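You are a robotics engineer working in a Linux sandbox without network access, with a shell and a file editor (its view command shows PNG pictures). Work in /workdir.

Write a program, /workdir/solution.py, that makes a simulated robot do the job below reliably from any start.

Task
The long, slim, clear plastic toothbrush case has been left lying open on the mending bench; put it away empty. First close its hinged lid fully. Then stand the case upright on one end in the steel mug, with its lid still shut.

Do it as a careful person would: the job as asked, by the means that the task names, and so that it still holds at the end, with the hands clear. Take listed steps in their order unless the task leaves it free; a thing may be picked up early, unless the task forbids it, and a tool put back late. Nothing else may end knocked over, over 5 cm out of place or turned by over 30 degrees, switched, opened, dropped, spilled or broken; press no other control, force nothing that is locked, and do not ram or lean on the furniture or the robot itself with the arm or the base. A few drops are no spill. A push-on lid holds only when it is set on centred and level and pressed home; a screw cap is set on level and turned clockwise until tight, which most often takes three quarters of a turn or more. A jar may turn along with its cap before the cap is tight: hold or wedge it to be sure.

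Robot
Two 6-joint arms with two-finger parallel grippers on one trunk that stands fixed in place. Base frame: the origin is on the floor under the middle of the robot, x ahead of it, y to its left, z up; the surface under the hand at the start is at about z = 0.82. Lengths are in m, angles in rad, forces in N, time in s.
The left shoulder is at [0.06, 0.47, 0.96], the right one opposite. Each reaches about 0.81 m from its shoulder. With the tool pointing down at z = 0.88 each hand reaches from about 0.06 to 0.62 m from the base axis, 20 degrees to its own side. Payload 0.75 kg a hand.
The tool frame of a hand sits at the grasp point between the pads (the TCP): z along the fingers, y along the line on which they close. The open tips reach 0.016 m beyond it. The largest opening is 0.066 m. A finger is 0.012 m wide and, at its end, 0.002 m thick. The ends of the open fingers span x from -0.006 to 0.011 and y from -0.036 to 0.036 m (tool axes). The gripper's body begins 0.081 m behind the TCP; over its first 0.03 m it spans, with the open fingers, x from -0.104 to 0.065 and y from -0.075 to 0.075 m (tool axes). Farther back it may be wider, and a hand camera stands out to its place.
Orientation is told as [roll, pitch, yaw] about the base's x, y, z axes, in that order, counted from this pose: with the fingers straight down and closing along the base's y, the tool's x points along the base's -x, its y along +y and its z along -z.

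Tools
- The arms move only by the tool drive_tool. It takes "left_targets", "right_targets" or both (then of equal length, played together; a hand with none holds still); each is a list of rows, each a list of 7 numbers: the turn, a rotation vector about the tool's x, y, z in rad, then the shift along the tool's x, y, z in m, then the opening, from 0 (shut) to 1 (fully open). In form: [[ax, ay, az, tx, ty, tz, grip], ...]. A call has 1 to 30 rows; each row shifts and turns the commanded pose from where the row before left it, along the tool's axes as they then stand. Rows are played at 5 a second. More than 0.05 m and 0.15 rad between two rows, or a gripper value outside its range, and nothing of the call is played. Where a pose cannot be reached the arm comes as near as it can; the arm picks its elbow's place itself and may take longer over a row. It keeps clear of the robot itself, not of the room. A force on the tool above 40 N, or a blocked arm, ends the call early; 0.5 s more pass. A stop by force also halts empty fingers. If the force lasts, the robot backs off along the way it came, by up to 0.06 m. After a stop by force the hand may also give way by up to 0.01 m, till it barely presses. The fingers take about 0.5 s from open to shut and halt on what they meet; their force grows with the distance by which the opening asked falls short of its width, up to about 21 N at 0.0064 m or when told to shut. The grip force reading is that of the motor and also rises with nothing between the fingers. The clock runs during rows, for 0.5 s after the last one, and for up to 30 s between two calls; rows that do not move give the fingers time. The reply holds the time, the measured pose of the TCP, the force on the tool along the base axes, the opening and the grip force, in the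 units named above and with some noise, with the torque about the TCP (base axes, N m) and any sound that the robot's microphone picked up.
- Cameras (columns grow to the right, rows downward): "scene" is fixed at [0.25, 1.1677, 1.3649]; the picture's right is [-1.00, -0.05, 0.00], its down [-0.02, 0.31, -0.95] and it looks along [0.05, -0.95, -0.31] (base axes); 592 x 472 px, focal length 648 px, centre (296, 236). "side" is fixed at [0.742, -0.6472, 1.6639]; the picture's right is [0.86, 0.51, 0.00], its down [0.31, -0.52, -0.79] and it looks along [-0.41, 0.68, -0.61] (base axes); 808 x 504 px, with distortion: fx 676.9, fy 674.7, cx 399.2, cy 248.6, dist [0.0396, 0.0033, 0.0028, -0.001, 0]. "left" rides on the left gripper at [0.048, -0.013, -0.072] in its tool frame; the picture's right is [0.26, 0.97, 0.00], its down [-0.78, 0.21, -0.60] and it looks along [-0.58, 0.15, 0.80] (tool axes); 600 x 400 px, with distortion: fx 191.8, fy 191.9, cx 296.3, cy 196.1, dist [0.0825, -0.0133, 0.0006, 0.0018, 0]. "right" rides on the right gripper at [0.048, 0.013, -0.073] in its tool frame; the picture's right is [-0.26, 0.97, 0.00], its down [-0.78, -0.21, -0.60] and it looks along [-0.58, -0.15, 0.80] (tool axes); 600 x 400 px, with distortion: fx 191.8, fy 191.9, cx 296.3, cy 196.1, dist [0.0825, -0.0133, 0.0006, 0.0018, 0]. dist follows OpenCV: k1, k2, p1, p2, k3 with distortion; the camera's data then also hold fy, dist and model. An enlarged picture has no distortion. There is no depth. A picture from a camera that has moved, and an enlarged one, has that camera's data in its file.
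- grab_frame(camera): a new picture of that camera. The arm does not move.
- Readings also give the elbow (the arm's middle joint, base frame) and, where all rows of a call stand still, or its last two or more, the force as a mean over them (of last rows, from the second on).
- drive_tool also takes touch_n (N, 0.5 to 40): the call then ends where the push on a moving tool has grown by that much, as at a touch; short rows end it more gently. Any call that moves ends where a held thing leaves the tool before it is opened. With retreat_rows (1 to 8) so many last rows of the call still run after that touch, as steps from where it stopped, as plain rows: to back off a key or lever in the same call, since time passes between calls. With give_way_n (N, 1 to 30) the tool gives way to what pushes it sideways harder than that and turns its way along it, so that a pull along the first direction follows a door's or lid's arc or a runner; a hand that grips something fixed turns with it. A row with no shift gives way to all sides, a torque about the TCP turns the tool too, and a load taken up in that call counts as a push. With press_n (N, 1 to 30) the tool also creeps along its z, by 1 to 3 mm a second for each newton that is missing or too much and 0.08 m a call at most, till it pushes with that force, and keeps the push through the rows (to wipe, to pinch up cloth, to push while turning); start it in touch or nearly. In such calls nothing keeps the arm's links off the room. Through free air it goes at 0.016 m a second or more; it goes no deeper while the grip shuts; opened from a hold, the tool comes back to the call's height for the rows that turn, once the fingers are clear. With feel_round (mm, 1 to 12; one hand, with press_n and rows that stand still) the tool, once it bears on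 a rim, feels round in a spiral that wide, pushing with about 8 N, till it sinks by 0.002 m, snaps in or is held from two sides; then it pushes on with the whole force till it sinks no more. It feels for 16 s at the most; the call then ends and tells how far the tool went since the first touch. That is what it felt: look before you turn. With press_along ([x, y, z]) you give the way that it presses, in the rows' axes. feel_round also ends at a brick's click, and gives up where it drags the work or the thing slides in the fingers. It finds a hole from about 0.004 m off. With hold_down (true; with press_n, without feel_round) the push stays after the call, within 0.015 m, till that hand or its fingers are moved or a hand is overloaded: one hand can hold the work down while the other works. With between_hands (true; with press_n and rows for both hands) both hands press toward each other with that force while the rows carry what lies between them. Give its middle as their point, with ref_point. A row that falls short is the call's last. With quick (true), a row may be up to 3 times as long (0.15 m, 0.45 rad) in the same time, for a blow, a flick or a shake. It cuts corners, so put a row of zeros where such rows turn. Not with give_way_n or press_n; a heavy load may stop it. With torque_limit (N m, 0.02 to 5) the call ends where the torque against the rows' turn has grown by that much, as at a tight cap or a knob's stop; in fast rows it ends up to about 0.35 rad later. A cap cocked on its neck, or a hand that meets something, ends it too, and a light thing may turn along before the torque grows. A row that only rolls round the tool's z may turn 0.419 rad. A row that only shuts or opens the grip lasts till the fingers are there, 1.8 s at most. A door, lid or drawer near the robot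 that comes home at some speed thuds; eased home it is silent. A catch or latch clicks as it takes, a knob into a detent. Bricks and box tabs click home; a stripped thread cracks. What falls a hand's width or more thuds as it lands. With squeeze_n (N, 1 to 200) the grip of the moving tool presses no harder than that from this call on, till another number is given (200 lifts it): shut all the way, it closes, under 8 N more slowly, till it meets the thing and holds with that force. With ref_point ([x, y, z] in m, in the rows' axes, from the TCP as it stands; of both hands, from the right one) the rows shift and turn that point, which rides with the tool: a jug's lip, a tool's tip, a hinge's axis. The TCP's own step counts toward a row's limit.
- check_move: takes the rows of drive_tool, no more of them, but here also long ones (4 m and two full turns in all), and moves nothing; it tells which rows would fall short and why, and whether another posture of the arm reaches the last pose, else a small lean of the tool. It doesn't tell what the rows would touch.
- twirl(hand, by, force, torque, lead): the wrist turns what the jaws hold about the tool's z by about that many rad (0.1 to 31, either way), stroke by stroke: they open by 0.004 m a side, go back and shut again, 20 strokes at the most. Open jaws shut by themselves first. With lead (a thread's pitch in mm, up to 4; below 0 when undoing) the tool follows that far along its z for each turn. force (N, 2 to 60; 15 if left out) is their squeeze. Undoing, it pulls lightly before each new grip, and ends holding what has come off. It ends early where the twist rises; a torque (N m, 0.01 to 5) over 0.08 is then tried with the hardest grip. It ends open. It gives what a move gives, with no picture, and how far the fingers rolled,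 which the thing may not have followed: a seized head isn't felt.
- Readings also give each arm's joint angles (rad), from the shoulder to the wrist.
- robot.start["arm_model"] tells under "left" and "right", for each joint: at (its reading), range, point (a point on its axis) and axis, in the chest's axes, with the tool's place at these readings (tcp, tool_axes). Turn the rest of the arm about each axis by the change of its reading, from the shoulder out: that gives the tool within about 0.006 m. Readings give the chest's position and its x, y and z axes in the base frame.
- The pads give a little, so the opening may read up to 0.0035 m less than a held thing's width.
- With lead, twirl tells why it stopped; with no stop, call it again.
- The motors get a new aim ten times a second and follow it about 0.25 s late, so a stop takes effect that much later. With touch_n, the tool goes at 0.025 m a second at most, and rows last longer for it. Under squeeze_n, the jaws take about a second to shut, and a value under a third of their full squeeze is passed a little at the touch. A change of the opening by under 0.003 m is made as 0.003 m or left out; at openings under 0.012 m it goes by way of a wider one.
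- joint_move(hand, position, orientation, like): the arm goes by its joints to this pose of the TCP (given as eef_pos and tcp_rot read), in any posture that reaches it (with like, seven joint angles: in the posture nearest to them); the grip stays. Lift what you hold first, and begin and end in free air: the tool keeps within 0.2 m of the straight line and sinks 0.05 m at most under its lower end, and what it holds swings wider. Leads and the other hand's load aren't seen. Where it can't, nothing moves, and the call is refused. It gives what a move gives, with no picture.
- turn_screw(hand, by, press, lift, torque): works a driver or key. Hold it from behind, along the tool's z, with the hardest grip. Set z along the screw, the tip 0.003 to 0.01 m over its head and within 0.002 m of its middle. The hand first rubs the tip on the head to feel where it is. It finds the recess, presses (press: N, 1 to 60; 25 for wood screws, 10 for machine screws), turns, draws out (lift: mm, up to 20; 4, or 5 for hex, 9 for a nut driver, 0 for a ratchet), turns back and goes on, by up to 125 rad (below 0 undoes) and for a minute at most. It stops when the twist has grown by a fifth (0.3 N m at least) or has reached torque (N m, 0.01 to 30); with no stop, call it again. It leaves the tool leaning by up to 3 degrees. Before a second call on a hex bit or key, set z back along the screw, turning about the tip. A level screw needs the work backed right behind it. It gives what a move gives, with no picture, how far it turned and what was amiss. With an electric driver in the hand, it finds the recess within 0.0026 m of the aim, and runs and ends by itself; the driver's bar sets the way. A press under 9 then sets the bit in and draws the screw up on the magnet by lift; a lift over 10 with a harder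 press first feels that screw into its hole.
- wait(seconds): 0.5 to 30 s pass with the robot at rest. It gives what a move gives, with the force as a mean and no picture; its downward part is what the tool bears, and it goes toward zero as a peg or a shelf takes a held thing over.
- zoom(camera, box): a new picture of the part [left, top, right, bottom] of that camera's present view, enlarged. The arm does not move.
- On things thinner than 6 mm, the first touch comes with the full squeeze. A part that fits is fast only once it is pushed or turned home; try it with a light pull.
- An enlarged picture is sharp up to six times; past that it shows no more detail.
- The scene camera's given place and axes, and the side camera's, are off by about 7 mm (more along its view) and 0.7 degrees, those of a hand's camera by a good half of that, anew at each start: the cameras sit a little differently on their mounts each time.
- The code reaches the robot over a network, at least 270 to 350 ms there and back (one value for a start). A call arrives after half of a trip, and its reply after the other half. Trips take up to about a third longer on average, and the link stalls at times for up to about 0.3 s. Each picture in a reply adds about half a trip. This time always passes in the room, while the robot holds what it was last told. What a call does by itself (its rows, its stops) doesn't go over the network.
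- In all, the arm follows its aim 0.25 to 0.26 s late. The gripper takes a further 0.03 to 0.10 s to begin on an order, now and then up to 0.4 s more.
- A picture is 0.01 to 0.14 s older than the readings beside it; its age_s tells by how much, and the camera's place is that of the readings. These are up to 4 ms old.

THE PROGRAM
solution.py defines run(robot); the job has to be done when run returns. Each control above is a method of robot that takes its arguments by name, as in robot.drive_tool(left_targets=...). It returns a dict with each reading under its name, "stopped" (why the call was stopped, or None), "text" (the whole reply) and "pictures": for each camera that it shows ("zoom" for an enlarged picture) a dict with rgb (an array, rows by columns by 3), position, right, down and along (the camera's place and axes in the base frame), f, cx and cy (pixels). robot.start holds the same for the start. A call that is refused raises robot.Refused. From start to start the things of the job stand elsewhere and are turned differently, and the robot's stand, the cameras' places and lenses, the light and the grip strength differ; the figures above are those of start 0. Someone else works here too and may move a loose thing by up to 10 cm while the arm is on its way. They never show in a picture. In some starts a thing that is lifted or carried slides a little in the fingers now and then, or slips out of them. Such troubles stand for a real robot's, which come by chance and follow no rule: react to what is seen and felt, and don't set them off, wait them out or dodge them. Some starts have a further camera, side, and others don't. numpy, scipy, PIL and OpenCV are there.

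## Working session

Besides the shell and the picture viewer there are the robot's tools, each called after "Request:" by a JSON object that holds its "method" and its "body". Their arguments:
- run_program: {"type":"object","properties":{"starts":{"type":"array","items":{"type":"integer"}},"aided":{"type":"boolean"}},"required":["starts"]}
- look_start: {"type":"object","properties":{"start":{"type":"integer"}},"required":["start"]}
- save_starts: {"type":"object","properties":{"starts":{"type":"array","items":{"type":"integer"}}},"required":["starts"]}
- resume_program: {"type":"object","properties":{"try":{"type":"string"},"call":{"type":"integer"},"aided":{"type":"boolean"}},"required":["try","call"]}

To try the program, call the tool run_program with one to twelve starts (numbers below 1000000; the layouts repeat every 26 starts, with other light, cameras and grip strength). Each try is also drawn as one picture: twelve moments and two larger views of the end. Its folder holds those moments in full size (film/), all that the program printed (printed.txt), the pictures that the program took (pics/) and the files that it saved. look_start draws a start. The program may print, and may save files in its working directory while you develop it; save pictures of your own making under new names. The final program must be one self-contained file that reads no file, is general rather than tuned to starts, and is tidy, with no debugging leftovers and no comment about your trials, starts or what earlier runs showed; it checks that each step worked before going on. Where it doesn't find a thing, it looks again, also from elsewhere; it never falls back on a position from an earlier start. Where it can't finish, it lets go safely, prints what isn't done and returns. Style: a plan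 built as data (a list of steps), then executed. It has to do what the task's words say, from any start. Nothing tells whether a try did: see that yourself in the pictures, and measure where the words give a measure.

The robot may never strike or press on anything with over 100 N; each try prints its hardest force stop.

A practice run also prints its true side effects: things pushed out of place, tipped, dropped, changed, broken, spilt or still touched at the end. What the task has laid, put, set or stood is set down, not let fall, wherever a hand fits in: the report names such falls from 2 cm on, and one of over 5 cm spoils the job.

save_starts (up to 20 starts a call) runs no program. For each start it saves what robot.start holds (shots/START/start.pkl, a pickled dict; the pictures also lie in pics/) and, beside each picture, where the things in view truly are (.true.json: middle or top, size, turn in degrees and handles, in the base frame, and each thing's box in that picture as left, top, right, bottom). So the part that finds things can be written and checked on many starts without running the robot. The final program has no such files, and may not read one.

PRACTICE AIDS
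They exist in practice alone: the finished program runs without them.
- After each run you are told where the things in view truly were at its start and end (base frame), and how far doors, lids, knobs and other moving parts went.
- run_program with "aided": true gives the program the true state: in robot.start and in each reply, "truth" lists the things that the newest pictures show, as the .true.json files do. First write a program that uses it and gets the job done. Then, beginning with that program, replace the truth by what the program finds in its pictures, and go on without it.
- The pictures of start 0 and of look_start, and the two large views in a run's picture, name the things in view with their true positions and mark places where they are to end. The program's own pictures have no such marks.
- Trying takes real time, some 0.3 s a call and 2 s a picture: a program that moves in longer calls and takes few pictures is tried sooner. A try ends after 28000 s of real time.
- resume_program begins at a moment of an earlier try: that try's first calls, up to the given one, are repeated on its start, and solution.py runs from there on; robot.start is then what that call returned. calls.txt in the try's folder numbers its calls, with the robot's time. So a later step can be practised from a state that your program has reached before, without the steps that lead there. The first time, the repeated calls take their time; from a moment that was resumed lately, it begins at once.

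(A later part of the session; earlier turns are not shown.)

Request:
{"method": "run_program", "body": {"starts": [3016,3121,3226,3331,3436,3541,3646,3751,3856,3961,4066,4171]}}

```text
start 3016: the program ran to its end; ended at 174 s after 100 calls; force stops 0; side effects: none; picture: runs/028_start3016/film.png
truly, at the start (base frame, m): travel case lid middle [0.355, 0.033, 0.856], turned to 110.0 degrees (shut 0.0, open 110.0); toothbrush travel case middle [0.387, 0.029, 0.831], turned 83.0 degrees; steel mug middle [0.432, 0.257, 0.864], turned 66.0 degrees; toothbrush middle [0.451, -0.3, 0.828], turned 90.0 degrees; stitch length dial middle [0.684, -0.125, 1.053], turned to 60.0 degrees (shut 0.0, open 180.0); thread tension dial middle [0.689, 0.155, 1.058], turned to 90.0 degrees (shut 0.0, open 180.0); notions tray middle [0.595, -0.13, 0.83], turned -90.0 degrees; thimble middle [0.563, -0.27, 0.831], turned 90.0 degrees; sewing start button middle [0.697, 0.148, 1.01], slid to -0.0 (shut 0.0, open 0.003); striped hem sample middle [0.603, 0.027, 0.821], its own corners [[0.57, 0.097, 0.822], [0.561, -0.032, 0.822], [0.634, -0.043, 0.821], [0.643, 0.087, 0.821]], 100% lying open; sewing machine power switch middle [0.687, -0.118, 0.92], slid to 0.0 (shut 0.0, open 0.014); brass button middle [0.59, -0.25, 0.824], turned 90.0 degrees; denim patch middle [0.604, 0.227, 0.821], its own corners [[0.558, 0.289, 0.821], [0.563, 0.169, 0.822], [0.647, 0.166, 0.821], [0.642, 0.286, 0.821]], 100% lying open
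truly, at the end (base frame, m): travel case lid middle [0.43, 0.27, 0.921], turned to 0.0 degrees (shut 0.0, open 110.0); toothbrush travel case middle [0.447, 0.282, 0.921], turned -111.0 degrees; steel mug middle [0.432, 0.257, 0.864], turned 66.0 degrees; toothbrush middle [0.451, -0.3, 0.828], turned 90.0 degrees
truly, parts that move: travel case lid turns from 0 (shut) to 110 (open) degrees: 110 at the start, 0 to 110 on the way, 0 at the end; stitch length dial turns from 0 (shut) to 180 (open) degrees: 60 at the start, 60 to 60 on the way, 60 at the end; thread tension dial turns from 0 (shut) to 180 (open) degrees: 90 at the start, 90 to 90 on the way, 90 at the end; sewing start button slides from 0 (shut) to 3 (open) mm: -0 at the start, -0 to -0 on the way, -0 at the end; sewing machine power switch slides from 0 (shut) to 14 (open) mm: 0 at the start, 0 to 0 on the way, 0 at the end; needle bar slides from 0 (shut) to 10 (open) mm: 0 at the start, 0 to 0 on the way, 0 at the end; winder chuck turns from 0 (shut) to 360 (open) degrees: 0 at the start, 0 to 0 on the way, 0 at the end; ultrasonic start button slides from 0 (shut) to 3 (open) mm: -0 at the start, -0 to -0 on the way, -0 at the end
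Done: the case is shut and stands in the mug.

start 3121: the program ran to its end; ended at 181 s after 104 calls; force stops 0; side effects: none; picture: runs/028_start3121/film.png
truly, at the start (base frame, m): travel case lid middle [0.371, -0.033, 0.856], turned to 110.0 degrees (shut 0.0, open 110.0); toothbrush travel case middle [0.403, -0.027, 0.831], turned 100.0 degrees; steel mug middle [0.369, 0.304, 0.864], turned 29.0 degrees; toothbrush middle [0.308, -0.3, 0.828], turned 90.0 degrees; stitch length dial middle [0.684, -0.125, 1.053], turned to 60.0 degrees (shut 0.0, open 180.0); notions tray middle [0.595, -0.13, 0.83], turned -90.0 degrees; thread tension dial middle [0.689, 0.155, 1.058], turned to 90.0 degrees (shut 0.0, open 180.0); thimble middle [0.563, -0.27, 0.831], turned 90.0 degrees; sewing start button middle [0.697, 0.148, 1.01], slid to -0.0 (shut 0.0, open 0.003); striped hem sample middle [0.603, 0.027, 0.821], its own corners [[0.57, 0.097, 0.822], [0.561, -0.032, 0.822], [0.634, -0.043, 0.821], [0.643, 0.087, 0.821]], 100% lying open; denim patch middle [0.604, 0.227, 0.821], its own corners [[0.558, 0.289, 0.821], [0.563, 0.169, 0.822], [0.647, 0.166, 0.821], [0.642, 0.286, 0.821]], 100% lying open; sewing machine power switch middle [0.687, -0.118, 0.92], slid to 0.0 (shut 0.0, open 0.014); brass button middle [0.59, -0.25, 0.824], turned 90.0 degrees
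truly, at the end (base frame, m): travel case lid middle [0.381, 0.304, 0.921], turned to 0.0 degrees (shut 0.0, open 110.0); toothbrush travel case middle [0.399, 0.314, 0.921], turned -150.0 degrees; steel mug middle [0.369, 0.303, 0.864], turned 26.0 degrees; toothbrush middle [0.308, -0.3, 0.828], turned 90.0 degrees
truly, parts that move: travel case lid turns from 0 (shut) to 110 (open) degrees: 110 at the start, -0 to 110 on the way, 0 at the end; stitch length dial turns from 0 (shut) to 180 (open) degrees: 60 at the start, 60 to 60 on the way, 60 at the end; thread tension dial turns from 0 (shut) to 180 (open) degrees: 90 at the start, 90 to 90 on the way, 90 at the end; sewing start button slides from 0 (shut) to 3 (open) mm: -0 at the start, -0 to -0 on the way, -0 at the end; sewing machine power switch slides from 0 (shut) to 14 (open) mm: 0 at the start, 0 to 0 on the way, 0 at the end; sewing hand wheel turns from 0 (shut) to 360 (open) degrees: -0 at the start, -0 to -0 on the way, -0 at the end; ultrasonic start button slides from 0 (shut) to 3 (open) mm: -0 at the start, -0 to -0 on the way, -0 at the end; needle bar slides from 0 (shut) to 10 (open) mm: 0 at the start, 0 to 0 on the way, 0 at the end
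Done: the case is shut and stands in the mug.

start 3226: the program ran to its end; ended at 163 s after 101 calls; force stops 0; side effects: none; picture: runs/028_start3226/film.png
truly, at the start (base frame, m): travel case lid middle [0.468, -0.079, 0.856], turned to 110.0 degrees (shut 0.0, open 110.0); toothbrush travel case middle [0.444, -0.057, 0.831], turned -132.0 degrees; steel mug middle [0.374, 0.212, 0.864], turned -120.0 degrees; toothbrush middle [0.42, -0.263, 0.828], turned 90.0 degrees; stitch length dial middle [0.684, -0.125, 1.053], turned to 60.0 degrees (shut 0.0, open 180.0); thimble middle [0.563, -0.27, 0.831], turned 90.0 degrees; notions tray middle [0.595, -0.13, 0.83], turned -90.0 degrees; brass button middle [0.59, -0.25, 0.824], turned 90.0 degrees; sewing machine power switch middle [0.687, -0.118, 0.92], slid to 0.0 (shut 0.0, open 0.014); coat button middle [0.63, -0.225, 0.822], turned 90.0 degrees; thread tension dial middle [0.689, 0.155, 1.058], turned to 90.0 degrees (shut 0.0, open 180.0); ultrasonic start button middle [0.582, -0.42, 0.873], slid to -0.0 (shut 0.0, open 0.003); sewing start button middle [0.697, 0.148, 1.01], slid to -0.0 (shut 0.0, open 0.003); striped hem sample middle [0.603, 0.027, 0.821], its own corners [[0.57, 0.097, 0.822], [0.561, -0.032, 0.822], [0.634, -0.043, 0.821], [0.643, 0.087, 0.821]], 100% lying open; denim patch middle [0.604, 0.227, 0.821], its own corners [[0.558, 0.289, 0.821], [0.563, 0.169, 0.822], [0.647, 0.166, 0.821], [0.642, 0.286, 0.821]], 100% lying open
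truly, at the end (base frame, m): travel case lid middle [0.35, 0.183, 0.921], turned to 0.0 degrees (shut 0.0, open 110.0); toothbrush travel case middle [0.365, 0.197, 0.921], turned -45.0 degrees; steel mug middle [0.374, 0.212, 0.864], turned -120.0 degrees; toothbrush middle [0.42, -0.263, 0.828], turned 90.0 degrees
truly, parts that move: travel case lid turns from 0 (shut) to 110 (open) degrees: 110 at the start, -0 to 110 on the way, 0 at the end; stitch length dial turns from 0 (shut) to 180 (open) degrees: 60 at the start, 60 to 60 on the way, 60 at the end; sewing machine power switch slides from 0 (shut) to 14 (open) mm: 0 at the start, 0 to 0 on the way, 0 at the end; thread tension dial turns from 0 (shut) to 180 (open) degrees: 90 at the start, 90 to 90 on the way, 90 at the end; ultrasonic start button slides from 0 (shut) to 3 (open) mm: -0 at the start, -0 to -0 on the way, -0 at the end; sewing start button slides from 0 (shut) to 3 (open) mm: -0 at the start, -0 to -0 on the way, -0 at the end; sewing hand wheel turns from 0 (shut) to 360 (open) degrees: -0 at the start, -0 to -0 on the way, -0 at the end; needle bar slides from 0 (shut) to 10 (open) mm: 0 at the start, 0 to 0 on the way, 0 at the end
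Done: the case is shut and stands in the mug.

start 3331: the program ran to its end; ended at 213 s after 129 calls; force stops 0; side effects: none; picture: runs/028_start3331/film.png
truly, at the start (base frame, m): travel case lid middle [0.401, 0.04, 0.856], turned to 110.0 degrees (shut 0.0, open 110.0); toothbrush travel case middle [0.411, 0.009, 0.831], turned 18.0 degrees; steel mug middle [0.433, 0.329, 0.864], turned 24.0 degrees; toothbrush middle [0.42, -0.246, 0.828], turned 90.0 degrees; bobbin middle [0.575, 0.26, 0.826], turned 90.0 degrees; spare bobbin middle [0.572, 0.3, 0.826], turned 90.0 degrees; striped hem sample middle [0.603, -0.073, 0.821], its own corners [[0.57, -0.003, 0.822], [0.561, -0.132, 0.822], [0.634, -0.143, 0.821], [0.643, -0.013, 0.821]], 100% lying open; thread tension dial middle [0.689, 0.055, 1.058], turned to 90.0 degrees (shut 0.0, open 180.0); stitch length dial middle [0.684, -0.225, 1.053], turned to 60.0 degrees (shut 0.0, open 180.0); thread spool middle [0.575, 0.37, 0.845], turned 90.0 degrees; notions tray middle [0.595, -0.23, 0.83], turned -90.0 degrees; denim patch middle [0.604, 0.127, 0.821], its own corners [[0.558, 0.189, 0.821], [0.563, 0.069, 0.822], [0.647, 0.066, 0.821], [0.642, 0.186, 0.821]], 100% lying open
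truly, at the end (base frame, m): travel case lid middle [0.446, 0.332, 0.921], turned to 0.0 degrees (shut 0.0, open 110.0); toothbrush travel case middle [0.461, 0.346, 0.921], turned -168.0 degrees; steel mug middle [0.433, 0.329, 0.864], turned 24.0 degrees; toothbrush middle [0.42, -0.246, 0.828], turned 90.0 degrees
truly, parts that move: travel case lid turns from 0 (shut) to 110 (open) degrees: 110 at the start, -0 to 110 on the way, 0 at the end; thread tension dial turns from 0 (shut) to 180 (open) degrees: 90 at the start, 90 to 90 on the way, 90 at the end; stitch length dial turns from 0 (shut) to 180 (open) degrees: 60 at the start, 60 to 60 on the way, 60 at the end; sewing start button slides from 0 (shut) to 3 (open) mm: -0 at the start, -0 to -0 on the way, -0 at the end; needle bar slides from 0 (shut) to 10 (open) mm: 0 at the start, 0 to 0 on the way, 0 at the end; presser foot lever slides from 0 (shut) to 14 (open) mm: 0 at the start, 0 to 0 on the way, 0 at the end; bobbin winder switch slides from 0 (shut) to 14 (open) mm: 0 at the start, 0 to 0 on the way, 0 at the end; sewing machine power switch slides from 0 (shut) to 14 (open) mm: 0 at the start, 0 to 0 on the way, 0 at the end
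aim: the mug is not where it was
Done: the case is shut and stands in the mug.

start 3436: the program ran to its end; ended at 228 s after 125 calls; force stops 0; side effects: none; picture: runs/028_start3436/film.png
truly, at the start (base frame, m): travel case lid middle [0.324, -0.076, 0.856], turned to 110.0 degrees (shut 0.0, open 110.0); toothbrush travel case middle [0.356, -0.085, 0.831], turned 75.0 degrees; steel mug middle [0.337, 0.238, 0.864], turned -82.0 degrees; toothbrush middle [0.42, -0.235, 0.828], turned 90.0 degrees; thread tension dial middle [0.689, 0.055, 1.058], turned to 90.0 degrees (shut 0.0, open 180.0); denim patch middle [0.603, 0.127, 0.821], its own corners [[0.558, 0.189, 0.821], [0.563, 0.069, 0.822], [0.647, 0.066, 0.821], [0.642, 0.186, 0.821]], 100% lying open; sewing start button middle [0.697, 0.048, 1.01], slid to -0.0 (shut 0.0, open 0.003); stitch length dial middle [0.684, -0.225, 1.053], turned to 60.0 degrees (shut 0.0, open 180.0); bobbin middle [0.575, 0.26, 0.826], turned 90.0 degrees
truly, at the end (base frame, m): travel case lid middle [0.327, 0.212, 0.921], turned to -0.0 degrees (shut 0.0, open 110.0); toothbrush travel case middle [0.347, 0.214, 0.921], turned 75.0 degrees; steel mug middle [0.337, 0.238, 0.864], turned -82.0 degrees; toothbrush middle [0.42, -0.235, 0.828], turned 90.0 degrees
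truly, parts that move: travel case lid turns from 0 (shut) to 110 (open) degrees: 110 at the start, -0 to 110 on the way, -0 at the end; thread tension dial turns from 0 (shut) to 180 (open) degrees: 90 at the start, 90 to 90 on the way, 90 at the end; sewing start button slides from 0 (shut) to 3 (open) mm: -0 at the start, -0 to -0 on the way, -0 at the end; stitch length dial turns from 0 (shut) to 180 (open) degrees: 60 at the start, 60 to 60 on the way, 60 at the end; needle bar slides from 0 (shut) to 10 (open) mm: 0 at the start, 0 to 0 on the way, 0 at the end; presser foot lever slides from 0 (shut) to 14 (open) mm: 0 at the start, 0 to 0 on the way, 0 at the end; winder chuck turns from 0 (shut) to 360 (open) degrees: 0 at the start, 0 to 0 on the way, 0 at the end; sewing machine power switch slides from 0 (shut) to 14 (open) mm: 0 at the start, 0 to 0 on the way, 0 at the end
fold: a pose is out of reach
Done: the case is shut and stands in the mug.

start 3541: the program ran to its end; ended at 187 s after 107 calls; force stops 0; side effects: none; picture: runs/028_start3541/film.png
truly, at the start (base frame, m): travel case lid middle [0.417, 0.031, 0.856], turned to 110.0 degrees (shut 0.0, open 110.0); toothbrush travel case middle [0.426, 0.063, 0.831], turned 165.0 degrees; steel mug middle [0.469, 0.193, 0.864], turned -66.0 degrees; toothbrush middle [0.42, -0.234, 0.828], turned 90.0 degrees; thread tension dial middle [0.689, 0.105, 1.058], turned to 90.0 degrees (shut 0.0, open 180.0); sewing start button middle [0.697, 0.098, 1.01], slid to -0.0 (shut 0.0, open 0.003); bobbin middle [0.575, 0.31, 0.826], turned 90.0 degrees; stitch length dial middle [0.684, -0.175, 1.053], turned to 60.0 degrees (shut 0.0, open 180.0); denim patch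 middle [0.604, 0.177, 0.821], its own corners [[0.558, 0.239, 0.821], [0.563, 0.119, 0.822], [0.647, 0.116, 0.821], [0.642, 0.236, 0.821]], 100% lying open; striped hem sample middle [0.603, -0.023, 0.821], its own corners [[0.57, 0.047, 0.822], [0.561, -0.082, 0.822], [0.634, -0.093, 0.821], [0.643, 0.037, 0.821]], 100% lying open; notions tray middle [0.595, -0.18, 0.83], turned -90.0 degrees; spare bobbin middle [0.572, 0.35, 0.826], turned 90.0 degrees; thread spool middle [0.575, 0.42, 0.845], turned 90.0 degrees
truly, at the end (base frame, m): travel case lid middle [0.465, 0.169, 0.921], turned to 0.0 degrees (shut 0.0, open 110.0); toothbrush travel case middle [0.485, 0.17, 0.921], turned -85.0 degrees; steel mug middle [0.469, 0.192, 0.864], turned -68.0 degrees; toothbrush middle [0.42, -0.234, 0.828], turned 90.0 degrees
truly, parts that move: travel case lid turns from 0 (shut) to 110 (open) degrees: 110 at the start, -0 to 110 on the way, 0 at the end; thread tension dial turns from 0 (shut) to 180 (open) degrees: 90 at the start, 90 to 90 on the way, 90 at the end; sewing start button slides from 0 (shut) to 3 (open) mm: -0 at the start, -0 to -0 on the way, -0 at the end; stitch length dial turns from 0 (shut) to 180 (open) degrees: 60 at the start, 60 to 60 on the way, 60 at the end; needle bar slides from 0 (shut) to 10 (open) mm: 0 at the start, 0 to 0 on the way, 0 at the end; presser foot lever slides from 0 (shut) to 14 (open) mm: 0 at the start, 0 to 0 on the way, 0 at the end; bobbin winder switch slides from 0 (shut) to 14 (open) mm: 0 at the start, 0 to 0 on the way, 0 at the end; sewing machine power switch slides from 0 (shut) to 14 (open) mm: 0 at the start, 0 to 0 on the way, 0 at the end
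Done: the case is shut and stands in the mug.

start 3646: the program ran to its end; ended at 224 s after 119 calls; force stops 0; side effects: none; picture: runs/028_start3646/film.png
truly, at the start (base frame, m): travel case lid middle [0.445, -0.046, 0.856], turned to 110.0 degrees (shut 0.0, open 110.0); toothbrush travel case middle [0.438, -0.078, 0.831], turned -13.0 degrees; steel mug middle [0.475, 0.123, 0.864], turned 144.0 degrees; toothbrush middle [0.42, -0.386, 0.828], turned 90.0 degrees; stitch length dial middle [0.684, -0.175, 1.053], turned to 60.0 degrees (shut 0.0, open 180.0); notions tray middle [0.595, -0.18, 0.83], turned -90.0 degrees; thimble middle [0.563, -0.32, 0.831], turned 90.0 degrees; thread tension dial middle [0.689, 0.105, 1.058], turned to 90.0 degrees (shut 0.0, open 180.0); brass button middle [0.59, -0.3, 0.824], turned 90.0 degrees; sewing machine power switch middle [0.688, -0.168, 0.92], slid to 0.0 (shut 0.0, open 0.014); sewing start button middle [0.697, 0.098, 1.01], slid to -0.0 (shut 0.0, open 0.003); striped hem sample middle [0.603, -0.023, 0.821], its own corners [[0.57, 0.047, 0.822], [0.561, -0.082, 0.822], [0.634, -0.093, 0.821], [0.643, 0.037, 0.821]], 100% lying open; denim patch middle [0.603, 0.177, 0.821], its own corners [[0.558, 0.239, 0.821], [0.563, 0.119, 0.822], [0.647, 0.116, 0.821], [0.642, 0.236, 0.821]], 100% lying open; coat button middle [0.63, -0.275, 0.822], turned 90.0 degrees
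truly, at the end (base frame, m): travel case lid middle [0.457, 0.15, 0.921], turned to 0.0 degrees (shut 0.0, open 110.0); toothbrush travel case middle [0.457, 0.13, 0.921], turned -2.0 degrees; steel mug middle [0.475, 0.123, 0.864], turned 144.0 degrees; toothbrush middle [0.42, -0.386, 0.828], turned 90.0 degrees
truly, parts that move: travel case lid turns from 0 (shut) to 110 (open) degrees: 110 at the start, -0 to 110 on the way, 0 at the end; stitch length dial turns from 0 (shut) to 180 (open) degrees: 60 at the start, 60 to 60 on the way, 60 at the end; thread tension dial turns from 0 (shut) to 180 (open) degrees: 90 at the start, 90 to 90 on the way, 90 at the end; sewing machine power switch slides from 0 (shut) to 14 (open) mm: 0 at the start, 0 to 0 on the way, 0 at the end; sewing start button slides from 0 (shut) to 3 (open) mm: -0 at the start, -0 to -0 on the way, -0 at the end; sewing hand wheel turns from 0 (shut) to 360 (open) degrees: -0 at the start, -0 to -0 on the way, -0 at the end; ultrasonic start button slides from 0 (shut) to 3 (open) mm: -0 at the start, -0 to -0 on the way, -0 at the end; needle bar slides from 0 (shut) to 10 (open) mm: 0 at the start, 0 to 0 on the way, 0 at the end
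fold: the lid did not stay folded
Done: the case is shut and stands in the mug.

start 3751: the program ran to its end; ended at 164 s after 97 calls; force stops 0; side effects: none; picture: runs/028_start3751/film.png
truly, at the start (base frame, m): travel case lid middle [0.445, 0.045, 0.856], turned to 110.0 degrees (shut 0.0, open 110.0); toothbrush travel case middle [0.424, 0.07, 0.831], turned -139.0 degrees; steel mug middle [0.486, 0.32, 0.864], turned -54.0 degrees; toothbrush middle [0.42, -0.215, 0.828], turned 90.0 degrees; thread tension dial middle [0.689, 0.155, 1.058], turned to 90.0 degrees (shut 0.0, open 180.0); stitch length dial middle [0.684, -0.125, 1.053], turned to 60.0 degrees (shut 0.0, open 180.0); denim patch middle [0.604, 0.227, 0.821], its own corners [[0.558, 0.289, 0.821], [0.563, 0.169, 0.822], [0.647, 0.166, 0.821], [0.642, 0.286, 0.821]], 100% lying open; sewing start button middle [0.697, 0.148, 1.01], slid to -0.0 (shut 0.0, open 0.003); notions tray middle [0.595, -0.13, 0.83], turned -90.0 degrees; bobbin middle [0.575, 0.36, 0.826], turned 90.0 degrees; striped hem sample middle [0.603, 0.027, 0.821], its own corners [[0.57, 0.097, 0.822], [0.561, -0.032, 0.822], [0.634, -0.043, 0.821], [0.643, 0.087, 0.821]], 100% lying open; spare bobbin middle [0.572, 0.4, 0.826], turned 90.0 degrees; thimble middle [0.563, -0.27, 0.831], turned 90.0 degrees; sewing machine power switch middle [0.687, -0.118, 0.92], slid to 0.0 (shut 0.0, open 0.014)
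truly, at the end (base frame, m): travel case lid middle [0.499, 0.314, 0.921], turned to 0.0 degrees (shut 0.0, open 110.0); toothbrush travel case middle [0.506, 0.295, 0.921], turned 72.0 degrees; steel mug middle [0.486, 0.32, 0.864], turned -54.0 degrees; toothbrush middle [0.42, -0.215, 0.828], turned 90.0 degrees
truly, parts that move: travel case lid turns from 0 (shut) to 110 (open) degrees: 110 at the start, -0 to 110 on the way, 0 at the end; thread tension dial turns from 0 (shut) to 180 (open) degrees: 90 at the start, 90 to 90 on the way, 90 at the end; stitch length dial turns from 0 (shut) to 180 (open) degrees: 60 at the start, 60 to 60 on the way, 60 at the end; sewing start button slides from 0 (shut) to 3 (open) mm: -0 at the start, -0 to -0 on the way, -0 at the end; sewing machine power switch slides from 0 (shut) to 14 (open) mm: 0 at the start, 0 to 0 on the way, 0 at the end; needle bar slides from 0 (shut) to 10 (open) mm: 0 at the start, 0 to 0 on the way, 0 at the end; presser foot lever slides from 0 (shut) to 14 (open) mm: 0 at the start, 0 to 0 on the way, 0 at the end; bobbin winder switch slides from 0 (shut) to 14 (open) mm: 0 at the start, 0 to 0 on the way, 0 at the end
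Done: the case is shut and stands in the mug.

start 3856: the program ran to its end; ended at 208 s after 111 calls; force stops 0; side effects: none; picture: runs/028_start3856/film.png
truly, at the start (base frame, m): travel case lid middle [0.417, -0.33, 0.856], turned to 110.0 degrees (shut 0.0, open 110.0); toothbrush travel case middle [0.439, -0.306, 0.831], turned 138.0 degrees; steel mug middle [0.464, 0.059, 0.864], turned 169.0 degrees; thread spool middle [0.625, 0.47, 0.845], turned 90.0 degrees; toothbrush middle [0.47, -0.542, 0.828], turned 90.0 degrees; thread spool middle [0.625, 0.42, 0.845], turned 90.0 degrees; cloth-wrapped button blank middle [0.635, 0.532, 0.828], turned 90.0 degrees; spare bobbin middle [0.622, 0.35, 0.826], turned 90.0 degrees; cloth-wrapped button blank middle [0.635, 0.568, 0.828], turned 90.0 degrees; bobbin winder switch middle [0.692, 0.387, 0.872], slid to 0.0 (shut 0.0, open 0.014); cloth-wrapped button blank middle [0.67, 0.532, 0.828], turned 90.0 degrees; bobbin middle [0.625, 0.31, 0.826], turned 90.0 degrees; blanks tray middle [0.67, 0.55, 0.827], turned 0.0 degrees; cloth-wrapped button blank middle [0.67, 0.568, 0.828], turned 90.0 degrees; press ram middle [0.705, 0.69, 0.95], slid to -0.0 (shut 0.0, open 0.058); ultrasonic start button middle [0.632, -0.47, 0.873], slid to -0.0 (shut 0.0, open 0.003)
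truly, at the end (base frame, m): travel case lid middle [0.44, 0.05, 0.921], turned to 0.0 degrees (shut 0.0, open 110.0); toothbrush travel case middle [0.444, 0.07, 0.921], turned 6.0 degrees; steel mug middle [0.464, 0.059, 0.864], turned 169.0 degrees
truly, parts that move: travel case lid turns from 0 (shut) to 110 (open) degrees: 110 at the start, -0 to 110 on the way, 0 at the end; bobbin winder switch slides from 0 (shut) to 14 (open) mm: 0 at the start, 0 to 0 on the way, 0 at the end; press ram slides from 0 (shut) to 58 (open) mm: -0 at the start, -0 to -0 on the way, -0 at the end; ultrasonic start button slides from 0 (shut) to 3 (open) mm: -0 at the start, -0 to -0 on the way, -0 at the end; stitch length dial turns from 0 (shut) to 180 (open) degrees: 60 at the start, 60 to 60 on the way, 60 at the end; thread tension dial turns from 0 (shut) to 180 (open) degrees: 90 at the start, 90 to 90 on the way, 90 at the end; needle bar slides from 0 (shut) to 10 (open) mm: 0 at the start, 0 to 0 on the way, 0 at the end; presser foot lever slides from 0 (shut) to 14 (open) mm: 0 at the start, 0 to 0 on the way, 0 at the end
fold: the case is not where it was
Done: the case is shut and stands in the mug.

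start 3961: the program ran to its end; ended at 163 s after 99 calls; force stops 0; side effects: none; picture: runs/028_start3961/film.png
truly, at the start (base frame, m): travel case lid middle [0.423, -0.196, 0.856], turned to 110.0 degrees (shut 0.0, open 110.0); toothbrush travel case middle [0.434, -0.227, 0.831], turned 20.0 degrees; steel mug middle [0.479, 0.157, 0.864], turned -17.0 degrees; toothbrush middle [0.42, -0.42, 0.828], turned 90.0 degrees; ultrasonic start button middle [0.582, -0.42, 0.873], slid to -0.0 (shut 0.0, open 0.003); water jug middle [0.613, -0.551, 0.885], turned -110.0 degrees; thimble middle [0.563, -0.27, 0.831], turned 90.0 degrees; ultrasonic bath middle [0.655, -0.37, 0.878], turned -90.0 degrees; brass button middle [0.59, -0.25, 0.824], turned 90.0 degrees; stitch length dial middle [0.684, -0.125, 1.053], turned to 60.0 degrees (shut 0.0, open 180.0); thread tension dial middle [0.689, 0.155, 1.058], turned to 90.0 degrees (shut 0.0, open 180.0); striped hem sample middle [0.603, 0.027, 0.821], its own corners [[0.57, 0.097, 0.822], [0.561, -0.032, 0.822], [0.634, -0.043, 0.821], [0.643, 0.087, 0.821]], 100% lying open; sewing hand wheel middle [0.765, -0.199, 1.035], turned to -0.0 degrees (shut 0.0, open 360.0); sewing start button middle [0.697, 0.148, 1.01], slid to -0.0 (shut 0.0, open 0.003); notions tray middle [0.595, -0.13, 0.83], turned -90.0 degrees
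truly, at the end (base frame, m): travel case lid middle [0.489, 0.141, 0.921], turned to -0.0 degrees (shut 0.0, open 110.0); toothbrush travel case middle [0.505, 0.153, 0.921], turned -34.0 degrees; steel mug middle [0.478, 0.157, 0.864], turned -19.0 degrees; toothbrush middle [0.42, -0.42, 0.828], turned 90.0 degrees
truly, parts that move: travel case lid turns from 0 (shut) to 110 (open) degrees: 110 at the start, -0 to 110 on the way, -0 at the end; ultrasonic start button slides from 0 (shut) to 3 (open) mm: -0 at the start, -0 to -0 on the way, -0 at the end; stitch length dial turns from 0 (shut) to 180 (open) degrees: 60 at the start, 60 to 60 on the way, 60 at the end; thread tension dial turns from 0 (shut) to 180 (open) degrees: 90 at the start, 90 to 90 on the way, 90 at the end; sewing hand wheel turns from 0 (shut) to 360 (open) degrees: -0 at the start, -0 to -0 on the way, -0 at the end; sewing start button slides from 0 (shut) to 3 (open) mm: -0 at the start, -0 to -0 on the way, -0 at the end; sewing machine power switch slides from 0 (shut) to 14 (open) mm: 0 at the start, 0 to 0 on the way, 0 at the end; needle bar slides from 0 (shut) to 10 (open) mm: 0 at the start, 0 to 0 on the way, 0 at the end
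Done: the case is shut and stands in the mug.

start 4066: the program ran to its end; ended at 186 s after 111 calls; force stops 0; side effects: none; picture: runs/028_start4066/film.png
truly, at the start (base frame, m): travel case lid middle [0.432, -0.174, 0.856], turned to 110.0 degrees (shut 0.0, open 110.0); toothbrush travel case middle [0.461, -0.158, 0.831], turned 119.0 degrees; steel mug middle [0.37, 0.028, 0.864], turned 52.0 degrees; stitch length dial middle [0.684, -0.225, 1.053], turned to 60.0 degrees (shut 0.0, open 180.0); toothbrush middle [0.42, -0.52, 0.828], turned 90.0 degrees; thimble middle [0.563, -0.37, 0.831], turned 90.0 degrees; thread spool middle [0.575, 0.42, 0.845], turned 90.0 degrees; thread spool middle [0.575, 0.37, 0.845], turned 90.0 degrees; brass button middle [0.59, -0.35, 0.824], turned 90.0 degrees; cloth-wrapped button blank middle [0.585, 0.482, 0.828], turned 90.0 degrees; notions tray middle [0.595, -0.23, 0.83], turned -90.0 degrees; ultrasonic start button middle [0.582, -0.52, 0.873], slid to -0.0 (shut 0.0, open 0.003); cloth-wrapped button blank middle [0.585, 0.518, 0.828], turned 90.0 degrees; press ram middle [0.655, 0.64, 0.95], slid to -0.0 (shut 0.0, open 0.058); sewing machine power switch middle [0.687, -0.218, 0.92], slid to 0.0 (shut 0.0, open 0.014)
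truly, at the end (base frame, m): travel case lid middle [0.372, 0.044, 0.921], turned to 0.0 degrees (shut 0.0, open 110.0); toothbrush travel case middle [0.391, 0.05, 0.921], turned 61.0 degrees; steel mug middle [0.37, 0.028, 0.864], turned 52.0 degrees; toothbrush middle [0.42, -0.52, 0.828], turned 90.0 degrees
truly, parts that move: travel case lid turns from 0 (shut) to 110 (open) degrees: 110 at the start, -0 to 110 on the way, 0 at the end; stitch length dial turns from 0 (shut) to 180 (open) degrees: 60 at the start, 60 to 60 on the way, 60 at the end; ultrasonic start button slides from 0 (shut) to 3 (open) mm: -0 at the start, -0 to -0 on the way, -0 at the end; press ram slides from 0 (shut) to 58 (open) mm: -0 at the start, -0 to -0 on the way, -0 at the end; sewing machine power switch slides from 0 (shut) to 14 (open) mm: 0 at the start, 0 to 0 on the way, 0 at the end; sewing hand wheel turns from 0 (shut) to 360 (open) degrees: -0 at the start, -0 to -0 on the way, -0 at the end; sewing start button slides from 0 (shut) to 3 (open) mm: -0 at the start, -0 to -0 on the way, -0 at the end; needle bar slides from 0 (shut) to 10 (open) mm: 0 at the start, 0 to 0 on the way, 0 at the end
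take: the case is not where it was
Done: the case is shut and stands in the mug.

start 4171: the program ran to its end; ended at 188 s after 110 calls; force stops 0; side effects: none; picture: runs/028_start4171/film.png
truly, at the start (base frame, m): travel case lid middle [0.36, -0.266, 0.856], turned to 110.0 degrees (shut 0.0, open 110.0); toothbrush travel case middle [0.392, -0.259, 0.831], turned 103.0 degrees; steel mug middle [0.356, 0.066, 0.864], turned -85.0 degrees; thread spool middle [0.575, 0.47, 0.845], turned 90.0 degrees; thread spool middle [0.575, 0.42, 0.845], turned 90.0 degrees; toothbrush middle [0.42, -0.492, 0.828], turned 90.0 degrees; cloth-wrapped button blank middle [0.585, 0.532, 0.828], turned 90.0 degrees; cloth-wrapped button blank middle [0.585, 0.568, 0.828], turned 90.0 degrees; bobbin winder switch middle [0.642, 0.387, 0.872], slid to 0.0 (shut 0.0, open 0.014); spare bobbin middle [0.572, 0.35, 0.826], turned 90.0 degrees; cloth-wrapped button blank middle [0.62, 0.532, 0.828], turned 90.0 degrees; blanks tray middle [0.62, 0.55, 0.827], turned 0.0 degrees; bobbin middle [0.575, 0.31, 0.826], turned 90.0 degrees; cloth-wrapped button blank middle [0.62, 0.568, 0.828], turned 90.0 degrees; thimble middle [0.563, -0.32, 0.831], turned 90.0 degrees; press ram middle [0.655, 0.69, 0.95], slid to -0.0 (shut 0.0, open 0.058)
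truly, at the end (base frame, m): travel case lid middle [0.343, 0.037, 0.921], turned to 0.0 degrees (shut 0.0, open 110.0); toothbrush travel case middle [0.362, 0.043, 0.921], turned -73.0 degrees; steel mug middle [0.356, 0.066, 0.864], turned -85.0 degrees; toothbrush middle [0.42, -0.492, 0.828], turned 90.0 degrees
truly, parts that move: travel case lid turns from 0 (shut) to 110 (open) degrees: 110 at the start, -0 to 110 on the way, 0 at the end; bobbin winder switch slides from 0 (shut) to 14 (open) mm: 0 at the start, 0 to 0 on the way, 0 at the end; press ram slides from 0 (shut) to 58 (open) mm: -0 at the start, -0 to -0 on the way, -0 at the end; stitch length dial turns from 0 (shut) to 180 (open) degrees: 60 at the start, 60 to 60 on the way, 60 at the end; ultrasonic start button slides from 0 (shut) to 3 (open) mm: -0 at the start, -0 to -0 on the way, -0 at the end; sewing machine power switch slides from 0 (shut) to 14 (open) mm: 0 at the start, 0 to 0 on the way, 0 at the end; thread tension dial turns from 0 (shut) to 180 (open) degrees: 90 at the start, 90 to 90 on the way, 90 at the end; needle bar slides from 0 (shut) to 10 (open) mm: 0 at the start, 0 to 0 on the way, 0 at the end
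Done: the case is shut and stands in the mug.
```

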